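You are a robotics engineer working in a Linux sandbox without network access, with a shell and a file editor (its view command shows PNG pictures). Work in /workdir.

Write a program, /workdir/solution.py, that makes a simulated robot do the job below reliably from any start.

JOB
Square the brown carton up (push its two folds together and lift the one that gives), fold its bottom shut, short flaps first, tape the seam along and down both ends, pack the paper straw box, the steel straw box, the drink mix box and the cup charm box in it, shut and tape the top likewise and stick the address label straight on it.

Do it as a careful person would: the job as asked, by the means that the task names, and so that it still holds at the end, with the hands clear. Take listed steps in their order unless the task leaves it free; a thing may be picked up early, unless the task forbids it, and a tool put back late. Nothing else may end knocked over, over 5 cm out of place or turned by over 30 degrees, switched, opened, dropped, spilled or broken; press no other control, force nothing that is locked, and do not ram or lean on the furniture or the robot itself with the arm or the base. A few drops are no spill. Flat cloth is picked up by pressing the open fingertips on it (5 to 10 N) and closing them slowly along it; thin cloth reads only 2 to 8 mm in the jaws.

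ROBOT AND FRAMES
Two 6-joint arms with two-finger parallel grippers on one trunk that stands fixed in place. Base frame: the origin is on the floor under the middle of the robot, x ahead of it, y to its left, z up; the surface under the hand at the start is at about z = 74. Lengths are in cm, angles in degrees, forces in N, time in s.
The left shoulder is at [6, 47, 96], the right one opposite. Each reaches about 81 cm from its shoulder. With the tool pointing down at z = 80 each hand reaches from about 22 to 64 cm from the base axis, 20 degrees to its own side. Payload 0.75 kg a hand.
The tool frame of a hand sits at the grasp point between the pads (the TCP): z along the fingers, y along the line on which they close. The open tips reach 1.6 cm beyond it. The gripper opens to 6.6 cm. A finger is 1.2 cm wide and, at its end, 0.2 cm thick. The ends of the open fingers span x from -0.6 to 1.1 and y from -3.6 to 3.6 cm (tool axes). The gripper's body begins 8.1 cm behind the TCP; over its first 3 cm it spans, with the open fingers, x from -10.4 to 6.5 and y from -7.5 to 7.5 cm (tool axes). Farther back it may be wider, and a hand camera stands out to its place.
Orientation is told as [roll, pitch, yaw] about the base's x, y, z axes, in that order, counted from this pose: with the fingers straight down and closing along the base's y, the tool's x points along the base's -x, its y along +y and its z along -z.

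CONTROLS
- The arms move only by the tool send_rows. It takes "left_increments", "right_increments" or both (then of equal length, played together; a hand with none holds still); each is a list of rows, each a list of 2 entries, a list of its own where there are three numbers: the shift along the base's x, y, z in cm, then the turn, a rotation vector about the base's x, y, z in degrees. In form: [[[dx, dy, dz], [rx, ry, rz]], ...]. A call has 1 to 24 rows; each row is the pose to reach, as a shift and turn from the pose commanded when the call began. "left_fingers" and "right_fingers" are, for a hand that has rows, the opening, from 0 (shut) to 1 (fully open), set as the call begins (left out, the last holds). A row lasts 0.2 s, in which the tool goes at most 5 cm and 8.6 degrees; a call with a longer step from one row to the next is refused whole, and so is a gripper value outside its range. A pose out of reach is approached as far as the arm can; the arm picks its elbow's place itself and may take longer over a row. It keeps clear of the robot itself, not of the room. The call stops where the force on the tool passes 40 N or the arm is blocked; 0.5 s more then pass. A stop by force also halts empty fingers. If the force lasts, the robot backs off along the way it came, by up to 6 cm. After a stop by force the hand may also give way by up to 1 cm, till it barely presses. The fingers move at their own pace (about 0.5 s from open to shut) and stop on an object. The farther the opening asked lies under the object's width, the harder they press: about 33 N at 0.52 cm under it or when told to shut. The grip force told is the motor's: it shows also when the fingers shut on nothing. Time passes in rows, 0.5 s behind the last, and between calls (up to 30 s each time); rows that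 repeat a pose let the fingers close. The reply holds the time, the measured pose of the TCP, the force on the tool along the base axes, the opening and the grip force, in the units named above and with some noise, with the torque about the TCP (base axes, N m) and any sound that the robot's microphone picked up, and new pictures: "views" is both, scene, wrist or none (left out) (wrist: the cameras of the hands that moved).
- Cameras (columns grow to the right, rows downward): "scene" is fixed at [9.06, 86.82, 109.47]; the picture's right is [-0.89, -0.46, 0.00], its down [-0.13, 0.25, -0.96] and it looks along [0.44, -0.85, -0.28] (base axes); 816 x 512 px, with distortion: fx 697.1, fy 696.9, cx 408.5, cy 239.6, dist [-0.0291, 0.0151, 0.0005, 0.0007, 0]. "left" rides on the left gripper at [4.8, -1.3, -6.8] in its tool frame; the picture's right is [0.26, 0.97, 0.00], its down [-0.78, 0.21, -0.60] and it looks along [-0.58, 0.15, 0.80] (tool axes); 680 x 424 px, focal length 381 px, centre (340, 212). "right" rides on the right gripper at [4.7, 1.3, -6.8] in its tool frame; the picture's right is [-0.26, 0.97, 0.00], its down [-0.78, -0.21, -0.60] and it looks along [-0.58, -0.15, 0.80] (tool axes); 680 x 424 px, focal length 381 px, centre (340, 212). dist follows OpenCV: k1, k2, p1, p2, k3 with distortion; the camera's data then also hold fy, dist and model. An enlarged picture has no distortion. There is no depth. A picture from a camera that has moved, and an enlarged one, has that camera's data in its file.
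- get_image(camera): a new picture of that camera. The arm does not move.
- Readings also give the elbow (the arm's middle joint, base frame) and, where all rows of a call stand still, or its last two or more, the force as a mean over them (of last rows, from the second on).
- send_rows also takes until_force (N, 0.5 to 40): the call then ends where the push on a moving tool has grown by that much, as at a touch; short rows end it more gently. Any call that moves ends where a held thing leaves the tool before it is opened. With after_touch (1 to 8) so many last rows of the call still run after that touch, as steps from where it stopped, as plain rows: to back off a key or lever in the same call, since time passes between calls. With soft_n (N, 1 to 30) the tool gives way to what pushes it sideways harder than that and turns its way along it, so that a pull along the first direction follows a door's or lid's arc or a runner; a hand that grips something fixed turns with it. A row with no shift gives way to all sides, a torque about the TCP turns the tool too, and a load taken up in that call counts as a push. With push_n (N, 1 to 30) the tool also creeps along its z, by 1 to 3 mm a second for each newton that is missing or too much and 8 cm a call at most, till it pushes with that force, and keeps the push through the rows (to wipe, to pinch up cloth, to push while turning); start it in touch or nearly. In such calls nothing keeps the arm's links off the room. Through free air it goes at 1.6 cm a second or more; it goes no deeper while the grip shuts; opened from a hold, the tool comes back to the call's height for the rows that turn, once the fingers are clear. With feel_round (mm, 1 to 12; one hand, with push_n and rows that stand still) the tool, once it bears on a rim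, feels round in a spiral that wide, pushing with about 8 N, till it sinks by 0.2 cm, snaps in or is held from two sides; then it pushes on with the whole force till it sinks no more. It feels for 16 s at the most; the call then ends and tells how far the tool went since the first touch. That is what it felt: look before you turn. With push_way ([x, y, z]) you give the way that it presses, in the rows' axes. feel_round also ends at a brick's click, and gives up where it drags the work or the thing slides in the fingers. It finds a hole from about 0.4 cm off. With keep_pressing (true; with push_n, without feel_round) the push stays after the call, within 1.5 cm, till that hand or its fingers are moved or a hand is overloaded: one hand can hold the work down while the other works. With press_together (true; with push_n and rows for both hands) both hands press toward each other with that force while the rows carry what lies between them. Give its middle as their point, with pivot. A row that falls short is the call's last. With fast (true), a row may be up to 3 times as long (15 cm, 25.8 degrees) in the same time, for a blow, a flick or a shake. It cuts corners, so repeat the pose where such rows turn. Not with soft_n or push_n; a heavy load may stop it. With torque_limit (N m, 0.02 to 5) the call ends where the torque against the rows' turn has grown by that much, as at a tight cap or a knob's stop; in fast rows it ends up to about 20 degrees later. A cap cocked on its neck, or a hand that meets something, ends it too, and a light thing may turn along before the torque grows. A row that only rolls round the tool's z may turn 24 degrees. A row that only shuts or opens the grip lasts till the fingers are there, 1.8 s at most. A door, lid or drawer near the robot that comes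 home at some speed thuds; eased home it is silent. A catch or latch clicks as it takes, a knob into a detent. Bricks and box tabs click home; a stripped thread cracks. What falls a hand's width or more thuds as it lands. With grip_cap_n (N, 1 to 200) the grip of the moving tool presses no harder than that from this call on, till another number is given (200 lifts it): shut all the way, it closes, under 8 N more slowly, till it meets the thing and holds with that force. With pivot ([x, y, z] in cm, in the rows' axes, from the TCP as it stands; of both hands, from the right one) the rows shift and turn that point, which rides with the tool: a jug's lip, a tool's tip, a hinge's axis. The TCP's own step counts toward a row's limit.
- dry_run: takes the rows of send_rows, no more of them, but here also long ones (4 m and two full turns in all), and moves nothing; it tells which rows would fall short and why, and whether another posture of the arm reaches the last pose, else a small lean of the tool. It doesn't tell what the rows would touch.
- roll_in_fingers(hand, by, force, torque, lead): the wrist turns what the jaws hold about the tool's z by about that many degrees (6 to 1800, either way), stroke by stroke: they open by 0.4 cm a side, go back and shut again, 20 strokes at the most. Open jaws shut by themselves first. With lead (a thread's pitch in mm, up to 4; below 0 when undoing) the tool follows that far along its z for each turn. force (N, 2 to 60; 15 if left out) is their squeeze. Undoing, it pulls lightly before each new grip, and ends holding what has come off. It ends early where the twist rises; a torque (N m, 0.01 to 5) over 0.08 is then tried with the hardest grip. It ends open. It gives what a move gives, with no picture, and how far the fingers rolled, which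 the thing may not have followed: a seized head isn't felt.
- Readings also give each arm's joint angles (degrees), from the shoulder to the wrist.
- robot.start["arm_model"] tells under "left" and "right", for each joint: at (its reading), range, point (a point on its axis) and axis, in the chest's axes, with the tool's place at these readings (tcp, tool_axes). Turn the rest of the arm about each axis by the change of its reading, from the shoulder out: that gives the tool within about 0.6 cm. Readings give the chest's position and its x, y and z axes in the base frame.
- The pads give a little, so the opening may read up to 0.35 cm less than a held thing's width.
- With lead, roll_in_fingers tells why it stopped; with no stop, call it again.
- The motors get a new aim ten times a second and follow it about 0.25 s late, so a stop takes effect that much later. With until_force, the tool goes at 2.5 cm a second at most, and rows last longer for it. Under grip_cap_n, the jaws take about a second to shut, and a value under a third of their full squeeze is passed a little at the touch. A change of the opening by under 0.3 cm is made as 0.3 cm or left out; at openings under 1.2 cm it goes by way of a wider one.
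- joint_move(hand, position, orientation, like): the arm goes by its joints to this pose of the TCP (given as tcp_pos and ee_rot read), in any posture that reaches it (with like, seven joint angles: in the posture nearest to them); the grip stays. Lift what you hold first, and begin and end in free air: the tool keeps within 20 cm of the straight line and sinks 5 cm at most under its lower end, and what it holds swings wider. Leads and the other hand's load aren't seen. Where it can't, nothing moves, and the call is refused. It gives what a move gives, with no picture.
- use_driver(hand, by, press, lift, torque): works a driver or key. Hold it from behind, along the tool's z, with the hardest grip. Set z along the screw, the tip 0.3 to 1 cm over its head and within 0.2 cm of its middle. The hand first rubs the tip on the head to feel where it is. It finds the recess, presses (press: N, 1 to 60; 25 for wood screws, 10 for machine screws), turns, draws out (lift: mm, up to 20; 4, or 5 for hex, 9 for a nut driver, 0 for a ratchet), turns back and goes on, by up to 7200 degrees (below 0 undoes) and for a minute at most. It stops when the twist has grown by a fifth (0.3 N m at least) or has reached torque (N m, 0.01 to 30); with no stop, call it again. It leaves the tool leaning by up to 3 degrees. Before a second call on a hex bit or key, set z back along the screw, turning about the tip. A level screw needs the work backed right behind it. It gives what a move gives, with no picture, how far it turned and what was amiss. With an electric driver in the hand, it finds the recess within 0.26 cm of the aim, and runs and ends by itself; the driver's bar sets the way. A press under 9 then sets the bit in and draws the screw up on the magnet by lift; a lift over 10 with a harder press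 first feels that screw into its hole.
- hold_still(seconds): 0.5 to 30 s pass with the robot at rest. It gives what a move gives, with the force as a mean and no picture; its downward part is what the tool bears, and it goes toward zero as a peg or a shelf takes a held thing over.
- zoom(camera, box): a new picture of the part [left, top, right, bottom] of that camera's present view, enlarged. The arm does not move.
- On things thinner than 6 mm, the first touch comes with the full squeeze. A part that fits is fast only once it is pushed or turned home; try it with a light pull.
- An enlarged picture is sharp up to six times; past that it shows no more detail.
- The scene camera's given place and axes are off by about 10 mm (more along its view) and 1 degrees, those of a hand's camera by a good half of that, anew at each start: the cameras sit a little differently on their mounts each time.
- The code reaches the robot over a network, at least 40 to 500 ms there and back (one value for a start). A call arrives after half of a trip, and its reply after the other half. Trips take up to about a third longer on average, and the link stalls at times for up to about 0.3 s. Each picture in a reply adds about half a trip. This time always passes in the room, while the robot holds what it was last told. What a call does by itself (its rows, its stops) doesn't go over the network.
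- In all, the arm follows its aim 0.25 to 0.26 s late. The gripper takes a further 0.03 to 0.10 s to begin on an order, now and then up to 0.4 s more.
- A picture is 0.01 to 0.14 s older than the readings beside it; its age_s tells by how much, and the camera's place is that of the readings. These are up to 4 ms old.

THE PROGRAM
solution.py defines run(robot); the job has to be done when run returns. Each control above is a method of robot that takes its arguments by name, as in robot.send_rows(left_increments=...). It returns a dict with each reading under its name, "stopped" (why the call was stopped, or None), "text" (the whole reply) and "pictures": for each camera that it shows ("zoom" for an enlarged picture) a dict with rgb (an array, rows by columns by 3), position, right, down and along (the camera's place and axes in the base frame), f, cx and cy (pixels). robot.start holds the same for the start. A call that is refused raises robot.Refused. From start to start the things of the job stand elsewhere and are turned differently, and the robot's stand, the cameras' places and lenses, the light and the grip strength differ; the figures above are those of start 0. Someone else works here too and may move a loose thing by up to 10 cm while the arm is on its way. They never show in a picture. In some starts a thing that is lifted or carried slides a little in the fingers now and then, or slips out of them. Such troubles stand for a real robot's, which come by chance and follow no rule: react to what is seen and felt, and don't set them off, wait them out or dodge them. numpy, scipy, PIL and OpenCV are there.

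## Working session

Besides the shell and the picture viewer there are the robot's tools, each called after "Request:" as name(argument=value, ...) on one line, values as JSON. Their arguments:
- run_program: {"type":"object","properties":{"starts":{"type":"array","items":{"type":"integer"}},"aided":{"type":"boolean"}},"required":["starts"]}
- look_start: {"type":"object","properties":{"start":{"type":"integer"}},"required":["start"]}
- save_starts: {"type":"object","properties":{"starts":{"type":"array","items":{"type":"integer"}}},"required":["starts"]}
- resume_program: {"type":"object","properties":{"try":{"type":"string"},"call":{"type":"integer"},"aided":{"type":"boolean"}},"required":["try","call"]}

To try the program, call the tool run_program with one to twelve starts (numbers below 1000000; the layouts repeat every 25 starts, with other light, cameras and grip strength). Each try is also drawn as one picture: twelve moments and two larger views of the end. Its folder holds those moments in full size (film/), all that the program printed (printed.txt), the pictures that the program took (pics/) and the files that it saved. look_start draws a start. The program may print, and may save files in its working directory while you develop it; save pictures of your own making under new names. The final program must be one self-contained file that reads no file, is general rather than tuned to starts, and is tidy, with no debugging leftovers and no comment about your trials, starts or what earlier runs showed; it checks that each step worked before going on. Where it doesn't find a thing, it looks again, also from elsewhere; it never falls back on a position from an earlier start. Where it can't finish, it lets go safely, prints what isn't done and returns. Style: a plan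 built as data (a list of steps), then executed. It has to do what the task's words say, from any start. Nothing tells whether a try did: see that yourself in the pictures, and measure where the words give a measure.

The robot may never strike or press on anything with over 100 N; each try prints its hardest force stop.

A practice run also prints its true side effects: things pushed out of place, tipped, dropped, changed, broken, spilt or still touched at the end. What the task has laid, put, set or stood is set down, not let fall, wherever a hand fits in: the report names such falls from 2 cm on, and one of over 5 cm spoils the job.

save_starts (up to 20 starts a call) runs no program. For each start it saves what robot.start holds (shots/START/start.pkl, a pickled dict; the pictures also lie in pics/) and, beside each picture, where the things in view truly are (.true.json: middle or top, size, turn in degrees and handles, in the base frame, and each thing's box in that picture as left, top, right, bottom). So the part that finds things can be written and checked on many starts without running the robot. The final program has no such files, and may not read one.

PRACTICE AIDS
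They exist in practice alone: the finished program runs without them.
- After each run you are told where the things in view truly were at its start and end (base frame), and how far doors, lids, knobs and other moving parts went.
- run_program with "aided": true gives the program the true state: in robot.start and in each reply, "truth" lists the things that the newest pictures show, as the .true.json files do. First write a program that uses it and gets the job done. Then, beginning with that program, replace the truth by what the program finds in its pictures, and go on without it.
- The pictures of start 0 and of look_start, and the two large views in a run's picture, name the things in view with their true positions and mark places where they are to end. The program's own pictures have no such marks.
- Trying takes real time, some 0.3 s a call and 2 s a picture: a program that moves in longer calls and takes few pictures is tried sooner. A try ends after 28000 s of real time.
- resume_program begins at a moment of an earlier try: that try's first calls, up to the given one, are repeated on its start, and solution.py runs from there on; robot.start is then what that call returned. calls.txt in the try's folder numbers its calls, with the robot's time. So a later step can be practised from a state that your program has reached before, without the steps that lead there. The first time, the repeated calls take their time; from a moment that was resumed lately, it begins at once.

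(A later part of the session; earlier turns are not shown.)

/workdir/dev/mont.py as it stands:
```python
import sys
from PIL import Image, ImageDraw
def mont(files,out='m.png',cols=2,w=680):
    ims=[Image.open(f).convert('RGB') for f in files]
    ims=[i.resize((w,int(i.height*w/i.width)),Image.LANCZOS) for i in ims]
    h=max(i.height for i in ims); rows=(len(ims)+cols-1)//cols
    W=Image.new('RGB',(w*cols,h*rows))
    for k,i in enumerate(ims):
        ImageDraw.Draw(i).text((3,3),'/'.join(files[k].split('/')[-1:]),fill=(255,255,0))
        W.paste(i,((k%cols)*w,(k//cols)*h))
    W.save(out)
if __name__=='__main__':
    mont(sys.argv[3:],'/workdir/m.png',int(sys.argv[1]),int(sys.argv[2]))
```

View /workdir/m.png

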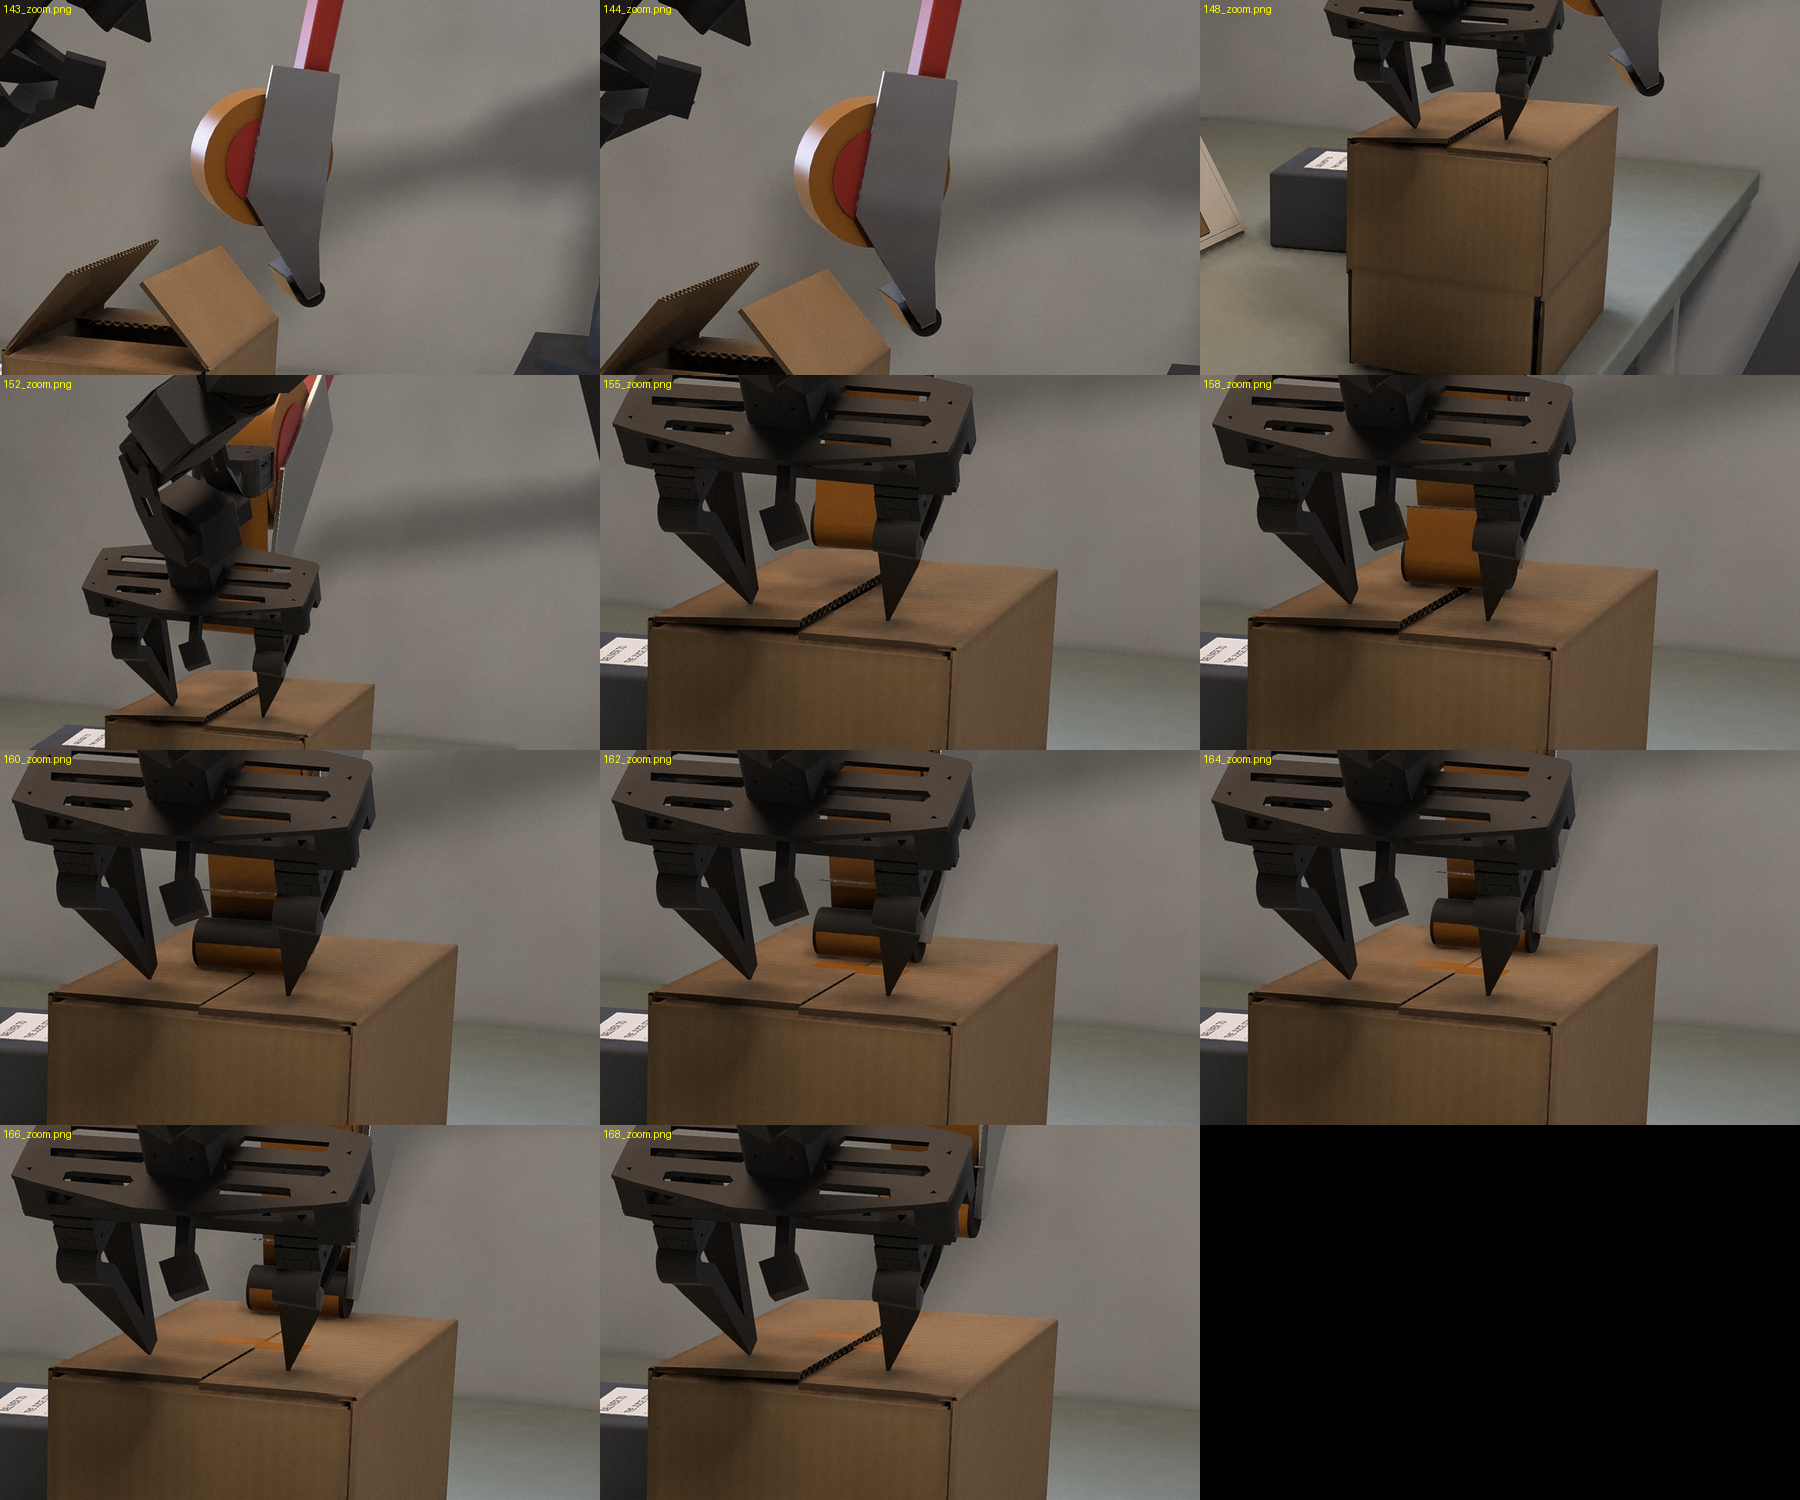

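```bash
cd /workdir; ls dev; wc -l dev/*.py
```

```text
b.sh
clash.py
devlib.py
e1.py
e10.py
e11.py
e12.py
e13.py
e14.py
e15.py
e16.py
e17.py
e18.py
e2.py
e3.py
e4.py
e5.py
e6.py
e7.py
e8.py
e9.py
fitj.py
fitj2.py
fitj3.py
k1.py
k2.py
k3.py
kin.py
lay.py
lib0.py
mont.py
p0_math.py
p1_rig.py
p2_things.py
vis.py
zm.sh
   44 dev/clash.py
  137 dev/devlib.py
   21 dev/e1.py
   13 dev/e10.py
   31 dev/e11.py
   15 dev/e12.py
   30 dev/e13.py
   24 dev/e14.py
   31 dev/e15.py
   12 dev/e16.py
   22 dev/e17.py
   19 dev/e18.py
   11 dev/e2.py
   27 dev/e3.py
   30 dev/e4.py
    5 dev/e5.py
   30 dev/e6.py
   16 dev/e7.py
   11 dev/e8.py
   23 dev/e9.py
   20 dev/fitj.py
    6 dev/fitj2.py
   25 dev/fitj3.py
   25 dev/k1.py
   12 dev/k2.py
   16 dev/k3.py
   28 dev/kin.py
    9 dev/lay.py
   60 dev/lib0.py
   13 dev/mont.py
  144 dev/p0_math.py
  169 dev/p1_rig.py
   37 dev/p2_things.py
   20 dev/vis.py
 1136 total
```

```bash
cd /workdir; cat dev/p0_math.py dev/p1_rig.py dev/p2_things.py
```

```text
import cv2
import numpy as np
from scipy import ndimage, optimize
from scipy.spatial.transform import Rotation

# ---------------------------------------------------------------- geometry

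X, Y, Z = np.eye(3)
TABLE = 74.0
TOOL_DOWN = np.diag([-1.0, 1.0, -1.0])
HANDS = ("left", "right")


def vec(*values):
    return np.array(values, float)


def unit(v):
    return np.asarray(v, float) / np.linalg.norm(v)


def turn(axis, degrees=1.0):
    """Rotation matrix of the rotation vector axis * degrees."""
    return Rotation.from_rotvec(np.asarray(axis, float) * degrees, degrees=True).as_matrix()


def turn_vector(rot):
    return Rotation.from_matrix(rot).as_rotvec(degrees=True)


def sind(degrees):
    return np.sin(np.radians(degrees))


def cosd(degrees):
    return np.cos(np.radians(degrees))


def atand(y, x):
    return np.degrees(np.arctan2(y, x))


def wrap(degrees, period=360.0):
    return (degrees + period / 2) % period - period / 2


def aim(along, camera_side):
    """Tool axes with the fingers along `along` and the hand camera toward `camera_side`."""
    z = unit(along)
    x = unit(camera_side - z * (camera_side @ z))
    return np.column_stack([x, np.cross(z, x), z])


class Pose:
    """A rigid frame; `@` chains frames or carries points into the parent frame."""

    def __init__(self, p=(0, 0, 0), r=np.eye(3)):
        self.p, self.r = np.array(p, float), np.array(r, float)

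    def __matmul__(self, other):
        if isinstance(other, Pose):
            return Pose(self.p + self.r @ other.p, self.r @ other.r)
        return np.asarray(other, float) @ self.r.T + self.p

    def __add__(self, shift):
        return Pose(self.p + shift, self.r)

    def __sub__(self, shift):
        return Pose(self.p - shift, self.r)

    def inv(self):
        return Pose(-self.r.T @ self.p, self.r.T)

    def turned(self, rot, about):
        return Pose(about + rot @ (self.p - about), rot @ self.r)

    def toward(self, other, share):
        return Pose(self.p + share * (other.p - self.p), turn(turn_vector(other.r @ self.r.T), share) @ self.r)

    def gap(self, other):
        """Distance and angle to another pose."""
        return np.linalg.norm(other.p - self.p), np.linalg.norm(turn_vector(other.r @ self.r.T))

    @property
    def yaw(self):
        return atand(self.r[1, 0], self.r[0, 0])


def level(p, yaw):
    return Pose(p, turn(Z, yaw))


# ---------------------------------------------------------------- the arms' kinematics

SHOULDER = {"left": vec(6, 47, 96), "right": vec(6, -47, 96)}
MIRROR = {"left": vec(-1, 1, 1, -1, 1, -1), "right": np.ones(6)}
UPPER_ARM, FOREARM, HAND_LENGTH = vec(5.955, 0, 30), 30.0, 19.97
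WRIST_ZERO = np.array([[0.0, 0, 1], [0, 1, 0], [-1, 0, 0]])
EASY_POSTURE = vec(30, 20, 90, 0, 70, 0)
JOINT_LOW, JOINT_HIGH = vec(-175, -104, 16, -175, -105, -175), vec(175, 70, 178, 175, 126, 175)


def forward(hand, joints):
    q = joints * MIRROR[hand]
    upper = turn(Z, q[0]) @ turn(Y, q[1])
    fore = upper @ turn(Y, q[2] - 90)
    tool = fore @ turn(X, q[3]) @ turn(Y, q[4]) @ turn(X, q[5]) @ WRIST_ZERO
    return Pose(SHOULDER[hand] + upper @ UPPER_ARM + FOREARM * fore[:, 0] + HAND_LENGTH * tool[:, 2], tool)


def postures(hand, pose):
    """The two sets of joint angles, wrist bent either way, that bring the tool to a pose or nearest to it."""
    wrist = pose.p - HAND_LENGTH * pose.r[:, 2] - SHOULDER[hand]
    upper, span = np.linalg.norm(UPPER_ARM), np.linalg.norm(wrist)
    offset = atand(UPPER_ARM[0], UPPER_ARM[2])
    bend = np.degrees(np.arccos(np.clip((span**2 - upper**2 - FOREARM**2) / (2 * upper * FOREARM), -1, 1)))
    pitch = atand(np.hypot(wrist[0], wrist[1]), wrist[2]) - atand(FOREARM * sind(bend), upper + FOREARM * cosd(bend))
    arm = [atand(wrist[1], wrist[0]), pitch - offset, bend + offset]
    m = (turn(Z, arm[0]) @ turn(Y, arm[1] + arm[2] - 90)).T @ pose.r @ WRIST_ZERO.T
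    roll, nod, spin = atand(m[1, 0], -m[2, 0]), atand(np.hypot(m[1, 0], m[2, 0]), m[0, 0]), atand(m[0, 1], m[0, 2])
    return [MIRROR[hand] * vec(*arm, *wrap(w)) for w in (vec(roll, nod, spin), vec(roll + 180, -nod, spin + 180))]


def inverse(hand, pose, near):
    """The joint angles for a tool pose that are reached from `near` without flipping the wrist."""
    return near + min((wrap(q - near) for q in postures(hand, pose)), key=lambda change: np.abs(change).sum())


def joint_margin(joints):
    """Degrees left to the nearest joint's end."""
    return min((joints - JOINT_LOW).min(), (JOINT_HIGH - joints).min())


def best_posture(hand, poses, near=EASY_POSTURE):
    """The joint angles at the first pose from which the arm follows the others best, and its least margin."""
    rated = []
    for first in postures(hand, poses[0]):
        joints, margin = first, 25.0
        for pose in poses:
            joints = inverse(hand, pose, joints)
            margin = min(margin, joint_margin(joints))
        rated.append((margin - 0.02 * np.abs(first - near).sum(), margin, first))
    _, margin, first = max(rated, key=lambda entry: entry[0])
    return first, margin


# ---------------------------------------------------------------- moving the arms

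JOINT_FRICTION = vec(0.23, 0.68, 0.46, 0.18, 0.14, 0.39)  # degrees by which each joint trails its aim
JOINT_SAG = np.array([[0, 0.026, 0.024, 0, 0, 0],  # degrees per cm of lever: of the wrist,
                      [0, 0, 0.01, 0.014, 0.02, 0],  # of the hand's length
                      [0, 0, 0, 0, 0.28, 0.35]])  # and of the tool's x axis
FULL_GAP = 6.6
TIP = 1.6  # the fingertips reach this far beyond the TCP


class Trouble(Exception):
    """A step has not worked."""


def sag(hand, joints):
    """The angles by which the aims have to lead for the arm to bear its own weight."""
    def heights(q):
        pose = forward(hand, q)
        return vec(pose.p[2] - HAND_LENGTH * pose.r[2, 2], HAND_LENGTH * pose.r[2, 2], pose.r[2, 0])

    levers = (np.array([heights(joints + step) for step in np.eye(6)]) - heights(joints)) / np.radians(1)
    return (JOINT_SAG * levers.T).sum(axis=0)


def at_tip(point, axes):
    """The tool pose that has its fingertips at `point`."""
    return Pose(point - TIP * axes[:, 2], axes)


class Arm:
    """Where one hand is meant to be, and the command that brings the soft joints there."""

    def __init__(self, name, pose):
        self.name = name
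        self.pose = self.goal = pose
        self.joints = inverse(name, pose, EASY_POSTURE)
        self.lag = np.zeros(6)
        self.shift, self.twist = np.zeros(3), np.zeros(3)
        self.sent = Pose(forward(name, self.joints + sag(name, self.joints)).p, TOOL_DOWN)
        self.gap, self.force, self.torque = FULL_GAP, np.zeros(3), np.zeros(3)

    def command_for(self, goal):
        joints = inverse(self.name, goal, self.joints)
        self.lag = np.clip(self.lag + 3 * wrap(joints - self.joints), -JOINT_FRICTION, JOINT_FRICTION)
        self.joints, self.goal = joints, goal
        offset = self.lag + sag(self.name, joints)
        offset[2] = max(offset[2], 16 - joints[2])
        command = forward(self.name, joints + offset)
        return Pose(command.p + self.shift, turn(self.twist) @ command.r)

    def accept_stop(self):
        """After a stop the robot's command is the pose at which it stands."""
        self.sent = self.pose
        self.joints = self.read_joints
        self.goal, self.lag = self.pose, np.zeros(6)


class Rig:
    """The robot: moves by poses, and takes pictures."""

    def __init__(self, robot):
        self.robot = robot
        self.arms = {h: Arm(h, self.read_pose(robot.start, h)) for h in HANDS}
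        self.left, self.right = self.arms["left"], self.arms["right"]
        self.note(robot.start)

    @staticmethod
    def read_pose(reply, hand):
        rot = Rotation.from_euler("xyz", reply[hand + "_ee_rot"], degrees=True).as_matrix()
        return Pose(reply[hand + "_tcp_pos"], rot @ TOOL_DOWN)

    def note(self, reply):
        self.reply = reply
        for hand, arm in self.arms.items():
            if hand + "_tcp_pos" in reply:
                arm.pose = self.read_pose(reply, hand)
                arm.read_joints = np.delete(reply[hand + "_joint angles"], 2)
                arm.joints = inverse(hand, arm.goal, arm.read_joints)
                arm.gap = reply[hand + "_finger_gap"]
                arm.force = vec(*reply.get(hand + "_mean force", reply[hand + "_contact_force"]))
                arm.torque = vec(*reply[hand + "_torque"])
        return reply

    def play(self, paths, gaps=None, **options):
        """Send lists of goal poses, one for each row. Returns why the call was stopped, or None."""
        commands = {}
        for hand, path in paths.items():
            commands[hand] = [self.arms[hand].command_for(goal) for goal in path]
        commands = self.within_row_limits(commands)
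        fingers = {h + "_fingers": float(np.clip(g / FULL_GAP, 0, 1)) for h, g in (gaps or {}).items()}
        for first in range(0, len(commands[hand]), 24):
            rows = {}
            for hand, poses in commands.items():
                arm, part = self.arms[hand], poses[first:first + 24]
                rows[hand + "_increments"] = [
                    [(c.p - arm.sent.p).tolist(), turn_vector(c.r @ arm.sent.r.T).tolist()] for c in part]
                arm.sent = part[-1]
            reply = self.note(self.robot.send_rows(**rows, **fingers, **options))
            if reply["stopped"]:
                for hand in commands:
                    self.arms[hand].accept_stop()
                return reply["stopped"]
        return None

    def within_row_limits(self, commands):
        """Split rows that are too long, and rows of a call that would turn by nearly half a turn."""
        out = {h: [self.arms[h].sent] for h in commands}
        for row in zip(*commands.values()):
            last = {h: out[h][-1] for h in commands}
            parts = 1 + int(max(np.max(last[h].gap(c) / vec(4.8, 7.4)) for h, c in zip(commands, row)))
            for hand, pose in zip(commands, row):
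                out[hand] += [last[hand].toward(pose, (k + 1) / parts) for k in range(parts)]
        return {h: poses[1:] for h, poses in out.items()}

    def move(self, left=None, right=None, step=4.0, spin=7.0, rest=0, gaps=None, **options):
        """Go straight to a pose, or through a list of them; `step` cm and `spin` degrees a row at most."""
        ways = {h: w if isinstance(w, list) else [w] for h, w in zip(HANDS, (left, right)) if w is not None}
        for hand in gaps or {}:
            ways.setdefault(hand, [self.arms[hand].goal])
        paths = {h: [self.arms[h].goal] for h in ways}
        for leg in range(max(map(len, ways.values()))):
            ends = {h: (paths[h][-1], w[min(leg, len(w) - 1)]) for h, w in ways.items()}
            rows = 1 + int(max(np.max(a.gap(b) / vec(step, spin)) for a, b in ends.values()) - 1e-6)
            for hand, (a, b) in ends.items():
                paths[hand] += [a.toward(b, (k + 1) / rows) for k in range(rows)]
        return self.play({h: p[1:] + p[-1:] * rest for h, p in paths.items()}, gaps, **options)

    def swing(self, left=None, right=None, pace=6.0, gaps=None):
        """Go joint by joint to a pose, or to the first of a list in a posture that suits the rest of it."""
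        ways = {}
        for hand, goal in zip(HANDS, (left, right)):
            if goal is not None:
                arm = self.arms[hand]
                joints = best_posture(hand, goal if isinstance(goal, list) else [goal], arm.joints)[0]
                if joints[4] * arm.joints[4] < 150:
                    self.flip_wrist(arm, joints)
                ways[hand] = (arm.joints, joints)
        rows = 1 + int(max(np.abs(b - a).max() for a, b in ways.values()) / pace)
        paths = {h: [forward(h, a + (b - a) * (k + 1) / rows) for k in range(rows)] for h, (a, b) in ways.items()}
        return self.move(**paths, gaps=gaps)

    def flip_wrist(self, arm, joints):
        """Rows cannot be trusted to lead through the straight wrist, so the arm goes by its joints."""
        arm.joints, arm.lag, arm.shift, arm.twist = joints, np.zeros(6), np.zeros(3), np.zeros(3)
        arm.sent = arm.command_for(forward(arm.name, joints))
        angles = Rotation.from_matrix(arm.sent.r @ TOOL_DOWN).as_euler("xyz", degrees=True)
        reply = self.note(self.robot.joint_move(hand=arm.name, position=arm.sent.p.tolist(), orientation=angles.tolist(),
                                                like=np.insert(joints, 2, 0).tolist()))
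        if reply["stopped"]:
            arm.accept_stop()
            raise Trouble(f"the {arm.name} arm was stopped on its way")

    def settle(self, *hands, within=0.2, tries=2):
        """In free air: trim the commands until the hands stand where they are meant to."""
        for _ in range(tries):
            off = [self.arms[h] for h in hands if np.any(self.arms[h].pose.gap(self.arms[h].goal) > vec(within, 0.8))]
            if not off:
                break
            for arm in off:
                arm.shift = np.clip(arm.shift + 0.8 * (arm.goal.p - arm.pose.p), -3, 3)
                arm.twist = np.clip(arm.twist + 0.8 * turn_vector(arm.goal.r @ arm.pose.r.T), -8, 8)
                arm.joints = inverse(arm.name, arm.pose, arm.joints)
            self.move(**{arm.name: arm.goal for arm in off}, rest=1)

    def grip(self, rows=4, **gaps):
        options = {k: gaps.pop(k) for k in list(gaps) if k not in HANDS}
        return self.move(gaps=gaps, rest=rows - 1, **options)


# ---------------------------------------------------------------- the carton

LENGTH, WIDTH, HEIGHT, FLAP, BOARD = 21.0, 14.0, 9.6, 7.0, 0.36
WALLS = ("front", "left", "back", "right")
LONG, SHORT = ("front", "back"), ("left", "right")
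ENDS = {"bottom": -1, "top": 1}


class Carton:
    """The carton's own frame: x toward its left wall, y toward its back wall, z from its bottom to its top.

    `opening` is the angle between the front and the end walls (0 flat, 90 square); flaps count from
    0 (in line with the wall) to 90 (shut).
    """

    def __init__(self, pose, opening=90.0, flaps=None):
        self.pose, self.opening = pose, opening
        self.flaps = dict(flaps or {(wall, end): 0.0 for wall in WALLS for end in ENDS})

    def wall(self, name):
        """A frame in the middle of the wall's board: x along the wall, y inward, z toward the top."""
        across = vec(-cosd(self.opening), sind(self.opening), 0)
        middle, along = {"front": (-WIDTH / 2 * across, X), "left": (LENGTH / 2 * X, across),
                         "back": (WIDTH / 2 * across, -X), "right": (-LENGTH / 2 * X, -across)}[name]
        inward = np.cross(Z, along)
        return self.pose @ Pose(middle - inward * BOARD / 2, np.column_stack([along, inward, Z]))

    def flap(self, wall, end, angle=None):
        """A frame in the middle of the flap's crease: x along it, y to the inner face, z to the free edge."""
        sign = ENDS[end]
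        crease = Pose(Z * sign * (HEIGHT / 2 - (BOARD if wall in SHORT else 0)), np.diag([sign, 1, sign]))
        return self.wall(wall) @ crease @ Pose(r=turn(X, -(self.flaps[wall, end] if angle is None else angle)))

    def moved(self, pose):
        return Carton(pose, self.opening, self.flaps)
```

```bash
cd /workdir; cat dev/devlib.py dev/e18.py dev/b.sh dev/zm.sh
```

```text
import pickle, base64, sys
np.set_printoptions(precision=2, suppress=True, linewidth=200)
def rpy(r, p, y): return Rotation.from_euler('xyz', [r, p, y], degrees=True).as_matrix() @ TOOL_DOWN
def T(o): return {t['name'].replace('brown carton ',''):t for t in o.get('truth',[])}
def cst(o):
    t=T(o); s=' '.join(f"{''.join(w[0] for w in k.split())}={v['now']:.0f}" for k,v in sorted(t.items()) if 'now' in v)
    c=t.get('brown carton'); return s+(f" C={c['centre']} yaw={c['yaw']} tilt={c['tilt']}" if c else '')
def gst(o):
    t=T(o); return ' '.join(f"{k}: {v['centre']} yaw={v['yaw']} tilt={v['tilt']} {v.get('handles','')}" for k,v in t.items() if 'tape' in k or 'address' in k)
def dproj(pic,P):
    d=np.array(P,float)-pic['position']; z=d@pic['along']
    return np.array([pic['cx']+pic['f']*(d@pic['right'])/z, pic['cy']+pic['f']*(d@pic['down'])/z])
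def zoom_at(b,P,size,cam='scene'):
    p=b.scene0 if cam=='scene' else b.reply['pictures'][cam]; u,v=dproj(p,P); H,W=(512,816) if cam=='scene' else (424,680)
    r=min(size/2*p['f']/((np.array(P)-p['position'])@p['along']),W/2-1); rh=r*H/W
    u=np.clip(u,r,W-r); v=np.clip(v,rh,H-rh)
    return b.robot.zoom(camera=cam,box=[int(u-r),int(v-rh),int(u+r),int(v+rh)])
def st(b,tag='',hands=HANDS):
    s=f"{tag} #{b.robot.n}"
    for h in hands:
        a=b.arms[h]; s+=f" | {h[0]} p={a.pose.p.round(1)} e={(a.pose.p-a.goal.p).round(1)} er={np.round(turn_vector(a.pose.r@a.goal.r.T),0)} F={a.force.round(0)} g={a.gap}"
    print(s)
class Tap:
    def __init__(s,robot,n=0): s.r=robot; s.n=n; s.start=robot.start; s.Refused=robot.Refused
    def __getattr__(s,name):
        f=getattr(s.r,name)
        def call(**kw):
            s.n+=1; o=f(**kw)
            for l in o['text'].split('\n'):
                if name in('send_rows','hold_still','joint_move') and not l.startswith(('time','left_','right_','chest','stops so')) and 'joints allow' not in l: print(f'   >> #{s.n}',l[:260])
            return o
        return call
def ck(b,name):
    r=b.robot; rep=b.reply; b.robot=None; b.reply=None
    pickle.dump((r.n,b.__dict__ if False else None,_enc(b)),open(f'ck_{name}.pkl','wb')); b.robot=r; b.reply=rep; print(f'[ck {name} #{r.n}]')
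def _enc(b):
    import io
    class P(pickle.Pickler):
        def persistent_id(s,o):
            if isinstance(o,type) and globals().get(o.__name__) is o and o.__module__==__name__: return o.__name__
    f=io.BytesIO(); P(f).dump(b); return f.getvalue()
def _dec(s):
    import io
    class U(pickle.Unpickler):
        def persistent_load(s,n): return globals()[n]
    return U(io.BytesIO(s)).load()
RESUME=None
def begin(robot,cls=None):
    if RESUME is None:
        b=(cls or Rig)(Tap(robot)); b.scene0={k:v for k,v in robot.start['pictures']['scene'].items() if k!='rgb'}; b.t0=T(robot.start); return b
    n,_,s=pickle.loads(base64.b64decode(RESUME)); b=_dec(s); b.robot=Tap(robot,n); b.note(robot.start); return b
def gun_true(o,near,ty=None):
    t=T(o).get('red tape gun')
    if t is None: return None
    c=np.array(t['centre']); h=np.array(t['handles'][0])
    def f(w):
        R=turn(w)@near.r; tl=np.degrees(np.arccos(np.clip(R[2,2],-1,1)))
        return np.r_[(c+R@vec(-9.35,-1.83,0.05)-h)/.05,(tl-t['tilt'])/.4,wrap(atand(R[1,0],R[0,0])-t['yaw'])*np.hypot(R[0,0],R[1,0])/.5*(abs(R[2,0])<.9),w/100,(0 if ty is None else (R[:,2]@ty)/.03)]
    return Pose(c,turn(optimize.least_squares(f,np.zeros(3)+.01).x)@near.r)
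ROLLER_=vec(14.1,-5,0.2)
def gun_at(P,travel,lam):
    t=unit(travel); gx=-Z*cosd(lam)-t*sind(lam); gy=-t*cosd(lam)+Z*sind(lam); R=np.column_stack([gx,gy,np.cross(gx,gy)])
    return Pose(P-R@ROLLER_,R)
def rehold(b,tag=''):
    g=b.right.pose@b.hold.inv(); o=zoom_at(b,g.p,45); e=gun_true(o,g,b.right.pose.r[:,1])
    if e is None: print(tag,'gun unseen'); return
    b.hold=h=e.inv()@b.right.pose
    print(tag,'tcp in gun',h.p,'beta',round(atand(h.r[0,2],-h.r[2,2]),1),'tooly',h.r[:,1],'roller',e@ROLLER_,'gx',e.r[:,0],'F',b.right.force,'g',b.right.gap,cst(o)[-40:])
def carton_true(o,prior):
    t=T(o); fl=dict(prior.flaps); th=prior.opening
    for w in WALLS:
        for e in ENDS:
            if f'{w} {e} flap' in t: fl[w,e]=t[f'{w} {e} flap']['now']
    for w in ('left','right','back'):
        if f'{w} wall' in t: th=t[f'{w} wall']['now'] if w!='back' else 180-t[f'{w} wall']['now']
    def mk(x): return Carton(Pose(prior.pose.p+x[:3],turn(x[3:6])@prior.pose.r),th,fl)
    def f(x):
        c=mk(x); r=[x*1e-3]
        if 'brown carton' in t: r.append(c.wall('front').p-t['brown carton']['centre'])
        for w in WALLS:
            if f'{w} wall' in t: r.append(c.wall(w).p-t[f'{w} wall']['centre'])
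            for e in ENDS:
                d=t.get(f'{w} {e} flap')
                if d: F=c.flap(w,e); r+=[F.p-d['pivot'],F@vec(0,0,3.5)-d['centre']]
        return np.concatenate(r)
    s=optimize.least_squares(f,np.zeros(6)); c=mk(s.x); c.err=np.abs(s.fun).max(); return c
def cs(c):
    return f"p={c.pose.p.round(1)} ex={c.pose.r[:,0].round(2)} ez={c.pose.r[:,2].round(2)} open={c.opening:.0f} bot(f,l,b,r)={[round(c.flaps[w,'bottom']) for w in WALLS]} top={[round(c.flaps[w,'top']) for w in WALLS]} err={getattr(c,'err',0):.1f}"
def see(b,tag='',size=55,prior=None):
    prior=prior or b.carton
    o=zoom_at(b,prior.pose.p,size); b.carton=carton_true(o,prior); print(tag,f'#{b.robot.n}',cs(b.carton)); return b.carton
def lean(toward,a,cam=None):
    return aim(-Z*cosd(a)+toward*sind(a),-toward if cam is None else cam)
def carry(b,goal,roll,gam=34,lift=5,sq=1.0,dz=0):
    c=b.carton; P=c.pose; ex=P.r[:,0]*np.sign(P.r[1,0]); hold={}
    for h,s in (('left',1),('right',-1)):
        off=turn(ex,-roll/2)@Z; n=s*ex
        axes=aim(-n*cosd(gam)-off*sind(gam),off)
        hold[h]=lambda d,n=n,axes=axes: P.inv()@at_tip(P.p+n*(10.86+d)+dz*Z,axes)
    at=lambda Q,d,up=0:{h:Q@hold[h](d)+up*Z for h in HANDS}
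    for h in HANDS: print(h,inverse(h,at(P,0)[h]).round(),inverse(h,at(goal,0)[h]).round())
    b.swing(**at(P,5,12),gaps=dict(left=6,right=6)); b.move(**at(P,2.5),rest=1); b.settle(*HANDS)
    b.move(**at(P,-sq),step=1,rest=2); st(b,'held'); see(b,'held')
    top=max(P.p[2],goal.p[2])+lift
    way=[P+(top-P.p[2])*Z]; end=goal+(top-goal.p[2])*Z
    way+=[way[0].toward(end,k/12) for k in range(1,13)]
    b.move(**{h:[at(Q,-sq)[h] for Q in way] for h in HANDS},step=2,spin=8); st(b,'rolled'); see(b,'rolled',prior=c.moved(end))
    b.move(**at(goal-.3*Z,-sq),step=1,rest=1); st(b,'down'); see(b,'down')
    b.move(**at(goal,3),step=1.5); b.move(**at(goal,6,14)); return see(b,'free')
def sweep(hand,hold,P0,P1,near=None,n=16):
    a=inverse(hand,P0@hold,near); e=inverse(hand,P1@hold,EASY_POSTURE); out=[]; c=hold.inv().p
    for k in range(1,n+1):
        q=a+(e-a)*k/n; want=P0.p+(P1.p-P0.p)*k/n
        q[:3]=optimize.least_squares(lambda x: forward(hand,np.r_[x,q[3:]])@c-want,q[:3]).x
        out.append(forward(hand,q))
    return out
def take_gun(b):
    t=dict(centre=[50.9,-44.6,76.9],yaw=-2); G=level(t['centre'],t['yaw'])
    hold=Pose([-9.5,-1.83,-0.3],aim(-Z,-X))
    g=(G@hold); g=g.turned(turn(Z,3.5),g.p)
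    b.swing(right=g+14*Z); b.move(right=g+5*Z,rest=1,gaps=dict(right=5)); b.settle('right')
    b.move(right=g,step=2,rest=1); b.grip(right=0); st(b,'shut',['right'])
    b.hold=G.inv()@b.right.pose
    nose=G@vec(14.5,-5,-2.9)
    way=[Pose(g.turned(turn(G.r[:,1],a),nose).p,g.r) for a in (15,30,45,55)]
    b.move(right=way,step=1.5,rest=1)
    top=Pose(way[-1].p+12*Z-8*X,g.r)
    b.move(right=top,step=2,rest=3); b.hold=Pose([-9.5,-1.83,0],turn(Y,-70)@aim(-Z,-X)); rehold(b,'up')
    b.move(right=top.turned(turn(Y,-40),top.p),spin=4,rest=3); rehold(b,'pitch')
def ik(h,p): return best_posture(h,p if isinstance(p,list) else [p])
def gsee(b,tag,P,size=30):
    o=zoom_at(b,P,size); g=gun_true(o,b.right.pose@b.hold.inv(),b.right.pose.r[:,1]); b.carton=c=carton_true(o,b.carton)
    a=b.right; r=(a.pose@b.hold.inv())@ROLLER_
    print(tag,f'#{b.robot.n} e={(a.pose.p-a.goal.p).round(1)} F={a.force.round(0)} tq={a.torque} roller est',(c.pose.inv()@r).round(1),'true',None if g is None else (c.pose.inv()@(g@ROLLER_)).round(1),cs(c)[:28],'f',[round(c.flaps[w,e]) for e in ENDS for w in LONG])
    new=[k for k in T(o) if k not in getattr(b,'names',set())]; b.names=getattr(b,'names',set())|set(T(o))
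    return o
def run(robot):
    b=begin(robot); c=b.carton; ex,ey,_=c.pose.r.T
    def holder(z,ln=33,y=6.5): return at_tip(c.pose@vec(y,0,-4.98-z),lean(-ex,ln))
    def G(x,z,lam,y=0): return gun_at(c.pose@vec(x,y,-z),-ex,lam)@b.hold   # x along seam, z up from centre
    W=10.86+1.25; TOP=4.98+1.25
    g=gun_at(vec(36,-30,92),unit(vec(-1,-.6,0)),10)@b.hold; print(ik('right',g))
    b.move(right=[b.right.goal+vec(-4,0,8),g],spin=5,rest=1); zoom_at(b,(g@b.hold.inv())@vec(3,-2,0),50); rehold(b,'show')
    b.swing(left=[holder(8),holder(0)],gaps=dict(left=6.6)); b.settle('left')
    b.move(left=holder(-1.5),step=1.5,rest=1); st(b,'held',['left']); c=see(b,'held',45); ex,ey,_=c.pose.r.T
    look=c.pose@vec(-3,0,-6)
    b.move(right=[G(-15,TOP+6,45),G(-1,TOP+3,45)],spin=5,rest=1); b.settle('right'); rehold(b,'near')
    b.move(right=G(0,TOP+2,45),rest=1); b.settle('right'); gsee(b,'near',look)
    ck(b,'near')
    for d in (0,-1.5):
        b.move(right=G(0,TOP+d,45),step=1,rest=2); gsee(b,d,look)
    for x in (-3,-6,-9):
        b.move(right=G(x,TOP-1.5,45),step=1,rest=1); gsee(b,x,look)
    ck(b,'laid')
    b.move(right=G(-12,TOP+3,45),step=1,rest=1); gsee(b,'up',look)
#!/bin/bash
# usage: b.sh exp.py [try ckname]
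cd /workdir
cat $(ls dev/p[0-9]*.py) dev/devlib.py > solution.py
if [ -n "$2" ]; then python3 - <<P >> solution.py
import base64,pickle,sys
d=open('runs/$2/ck_$3.pkl','rb').read(); print('RESUME=%r'%base64.b64encode(d)); print('resume $2 call',pickle.loads(d)[0],file=sys.stderr)
P
fi
cat dev/$1 >> solution.py; python3 -m py_compile solution.py; date
#!/bin/bash
# usage: zm.sh run cols width pattern [tail n]
cd /workdir/runs/$1*/pics; python3 /workdir/dev/mont.py $2 $3 $(ls *.png | grep -v ^000 | grep -E "$4" | tail -${5:-100} | head -${6:-100})
```

```bash
cd /workdir; cat runs/039_start0/printed.txt | cut -c1-330; ls runs/039_start0 runs/039_start0/pics runs/039_start0/film
```

```text
(array([ 46.64,  -5.5 ,  77.91, -24.8 , 103.91,  99.09]), np.float64(22.090910182980565))
show tcp in gun [-11.61  -1.61  -0.25] beta 108.4 tooly [-0.02  1.   -0.01] roller [ 35.04 -30.98  91.06] gx [ 0.14  0.   -0.99] F [ -5.3  -6.3 -10.9] g 2.17 7 C=[33.1, -5.6, 85.9] yaw=-88.0 tilt=90
held #111 | l p=[40.4  1.1 93. ] e=[ 0.5 -0.6  2.2] er=[-3. -2. -0.] F=[ 0. -0. 16.] g=6.53
held #112 p=[40.3 -5.6 85.9] ex=[-0.05  1.    0.  ] ez=[ 0.  0. -1.] open=87 bot(f,l,b,r)=[90, 90, 86, 90] top=[1, 0, 1, -1] err=0.1
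near tcp in gun [-10.92  -2.27  -0.53] beta 105.3 tooly [ 0.02  1.   -0.02] roller [41.96 -5.94 96.77] gx [ 0.02  0.73 -0.68] F [ 3.4  0.9 -7.3] g 2.17 0 C=[33.1, -5.7, 85.9] yaw=-87.0 tilt=90
near #119 e=[0. 0. 0.] F=[-8. -3. -9.] tq=[-0.47  0.05  0.18] roller est [ 0.   0.1 -8.2] true [ 0.   0.2 -8.2] p=[40.3 -5.7 85.9] ex=[-0.04 f [90, 87, 1, 1]
[ck near #119]
0 #121 e=[0.2 0.1 0.1] F=[3. 2. 2.] tq=[-0.32  0.13 -0.01] roller est [ 0.3  0.3 -6.5] true [ 0.3  0.4 -6.5] p=[40.3 -5.7 85.9] ex=[-0.04 f [90, 87, 1, 1]
   >> #122 heard: rip
-1.5 #123 e=[0.2 0.2 0.8] F=[3. 1. 5.] tq=[0.2  0.15 0.  ] roller est [ 0.7  0.5 -5.9] true [ 1.   0.6 -6.2] p=[40.3 -5.7 85.9] ex=[-0.04 f [90, 90, 1, 2]
-3 #125 e=[0.  0.1 0.8] F=[9. 5. 1.] tq=[-0.05 -0.08 -0.21] roller est [-2.5  0.3 -5.8] true [-2.2  0.6 -6.2] p=[40.3 -5.7 85.9] ex=[-0.04 f [90, 90, 1, 2]
-6 #127 e=[-0.   0.1  0.8] F=[9. 3. 1.] tq=[-0.16 -0.05 -0.25] roller est [-5.5  0.3 -5.8] true [-5.2  0.6 -6.2] p=[40.3 -5.7 85.9] ex=[-0.04 f [90, 90, 1, 2]
-9 #129 e=[-0.   0.1  0.8] F=[9. 4. 1.] tq=[-0.16 -0.07 -0.21] roller est [-8.5  0.3 -5.8] true [-8.2  0.7 -6.2] p=[40.3 -5.7 85.9] ex=[-0.04 f [90, 90, 1, 2]
[ck laid #129]
   >> #130 heard: snap
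up #131 e=[-0.2 -0.1  0.6] F=[ -7.   1. -10.] tq=[-0.35 -0.19  0.  ] roller est [-12.1   0.1  -9.8] true [-12.    0.4 -10. ] p=[40.3 -5.7 85.9] ex=[-0.04 f [90, 88, 1, 2]
runs/039_start0:
calls.txt
ck_laid.pkl
ck_near.pkl
film
film.png
pics
printed.txt
solution.py

runs/039_start0/film:
00_196s.png
01_196s.png
02_208s.png
03_208s.png
04_208s.png
05_208s.png
06_219s.png
07_219s.png
08_219s.png
09_219s.png
10_229s.png
11_229s.png

runs/039_start0/pics:
141_zoom.json
141_zoom.png
143_zoom.json
143_zoom.png
144_zoom.json
144_zoom.png
148_zoom.json
148_zoom.png
152_zoom.json
152_zoom.png
155_zoom.json
155_zoom.png
158_zoom.json
158_zoom.png
160_zoom.json
160_zoom.png
162_zoom.json
162_zoom.png
164_zoom.json
164_zoom.png
166_zoom.json
166_zoom.png
168_zoom.json
168_zoom.png
```

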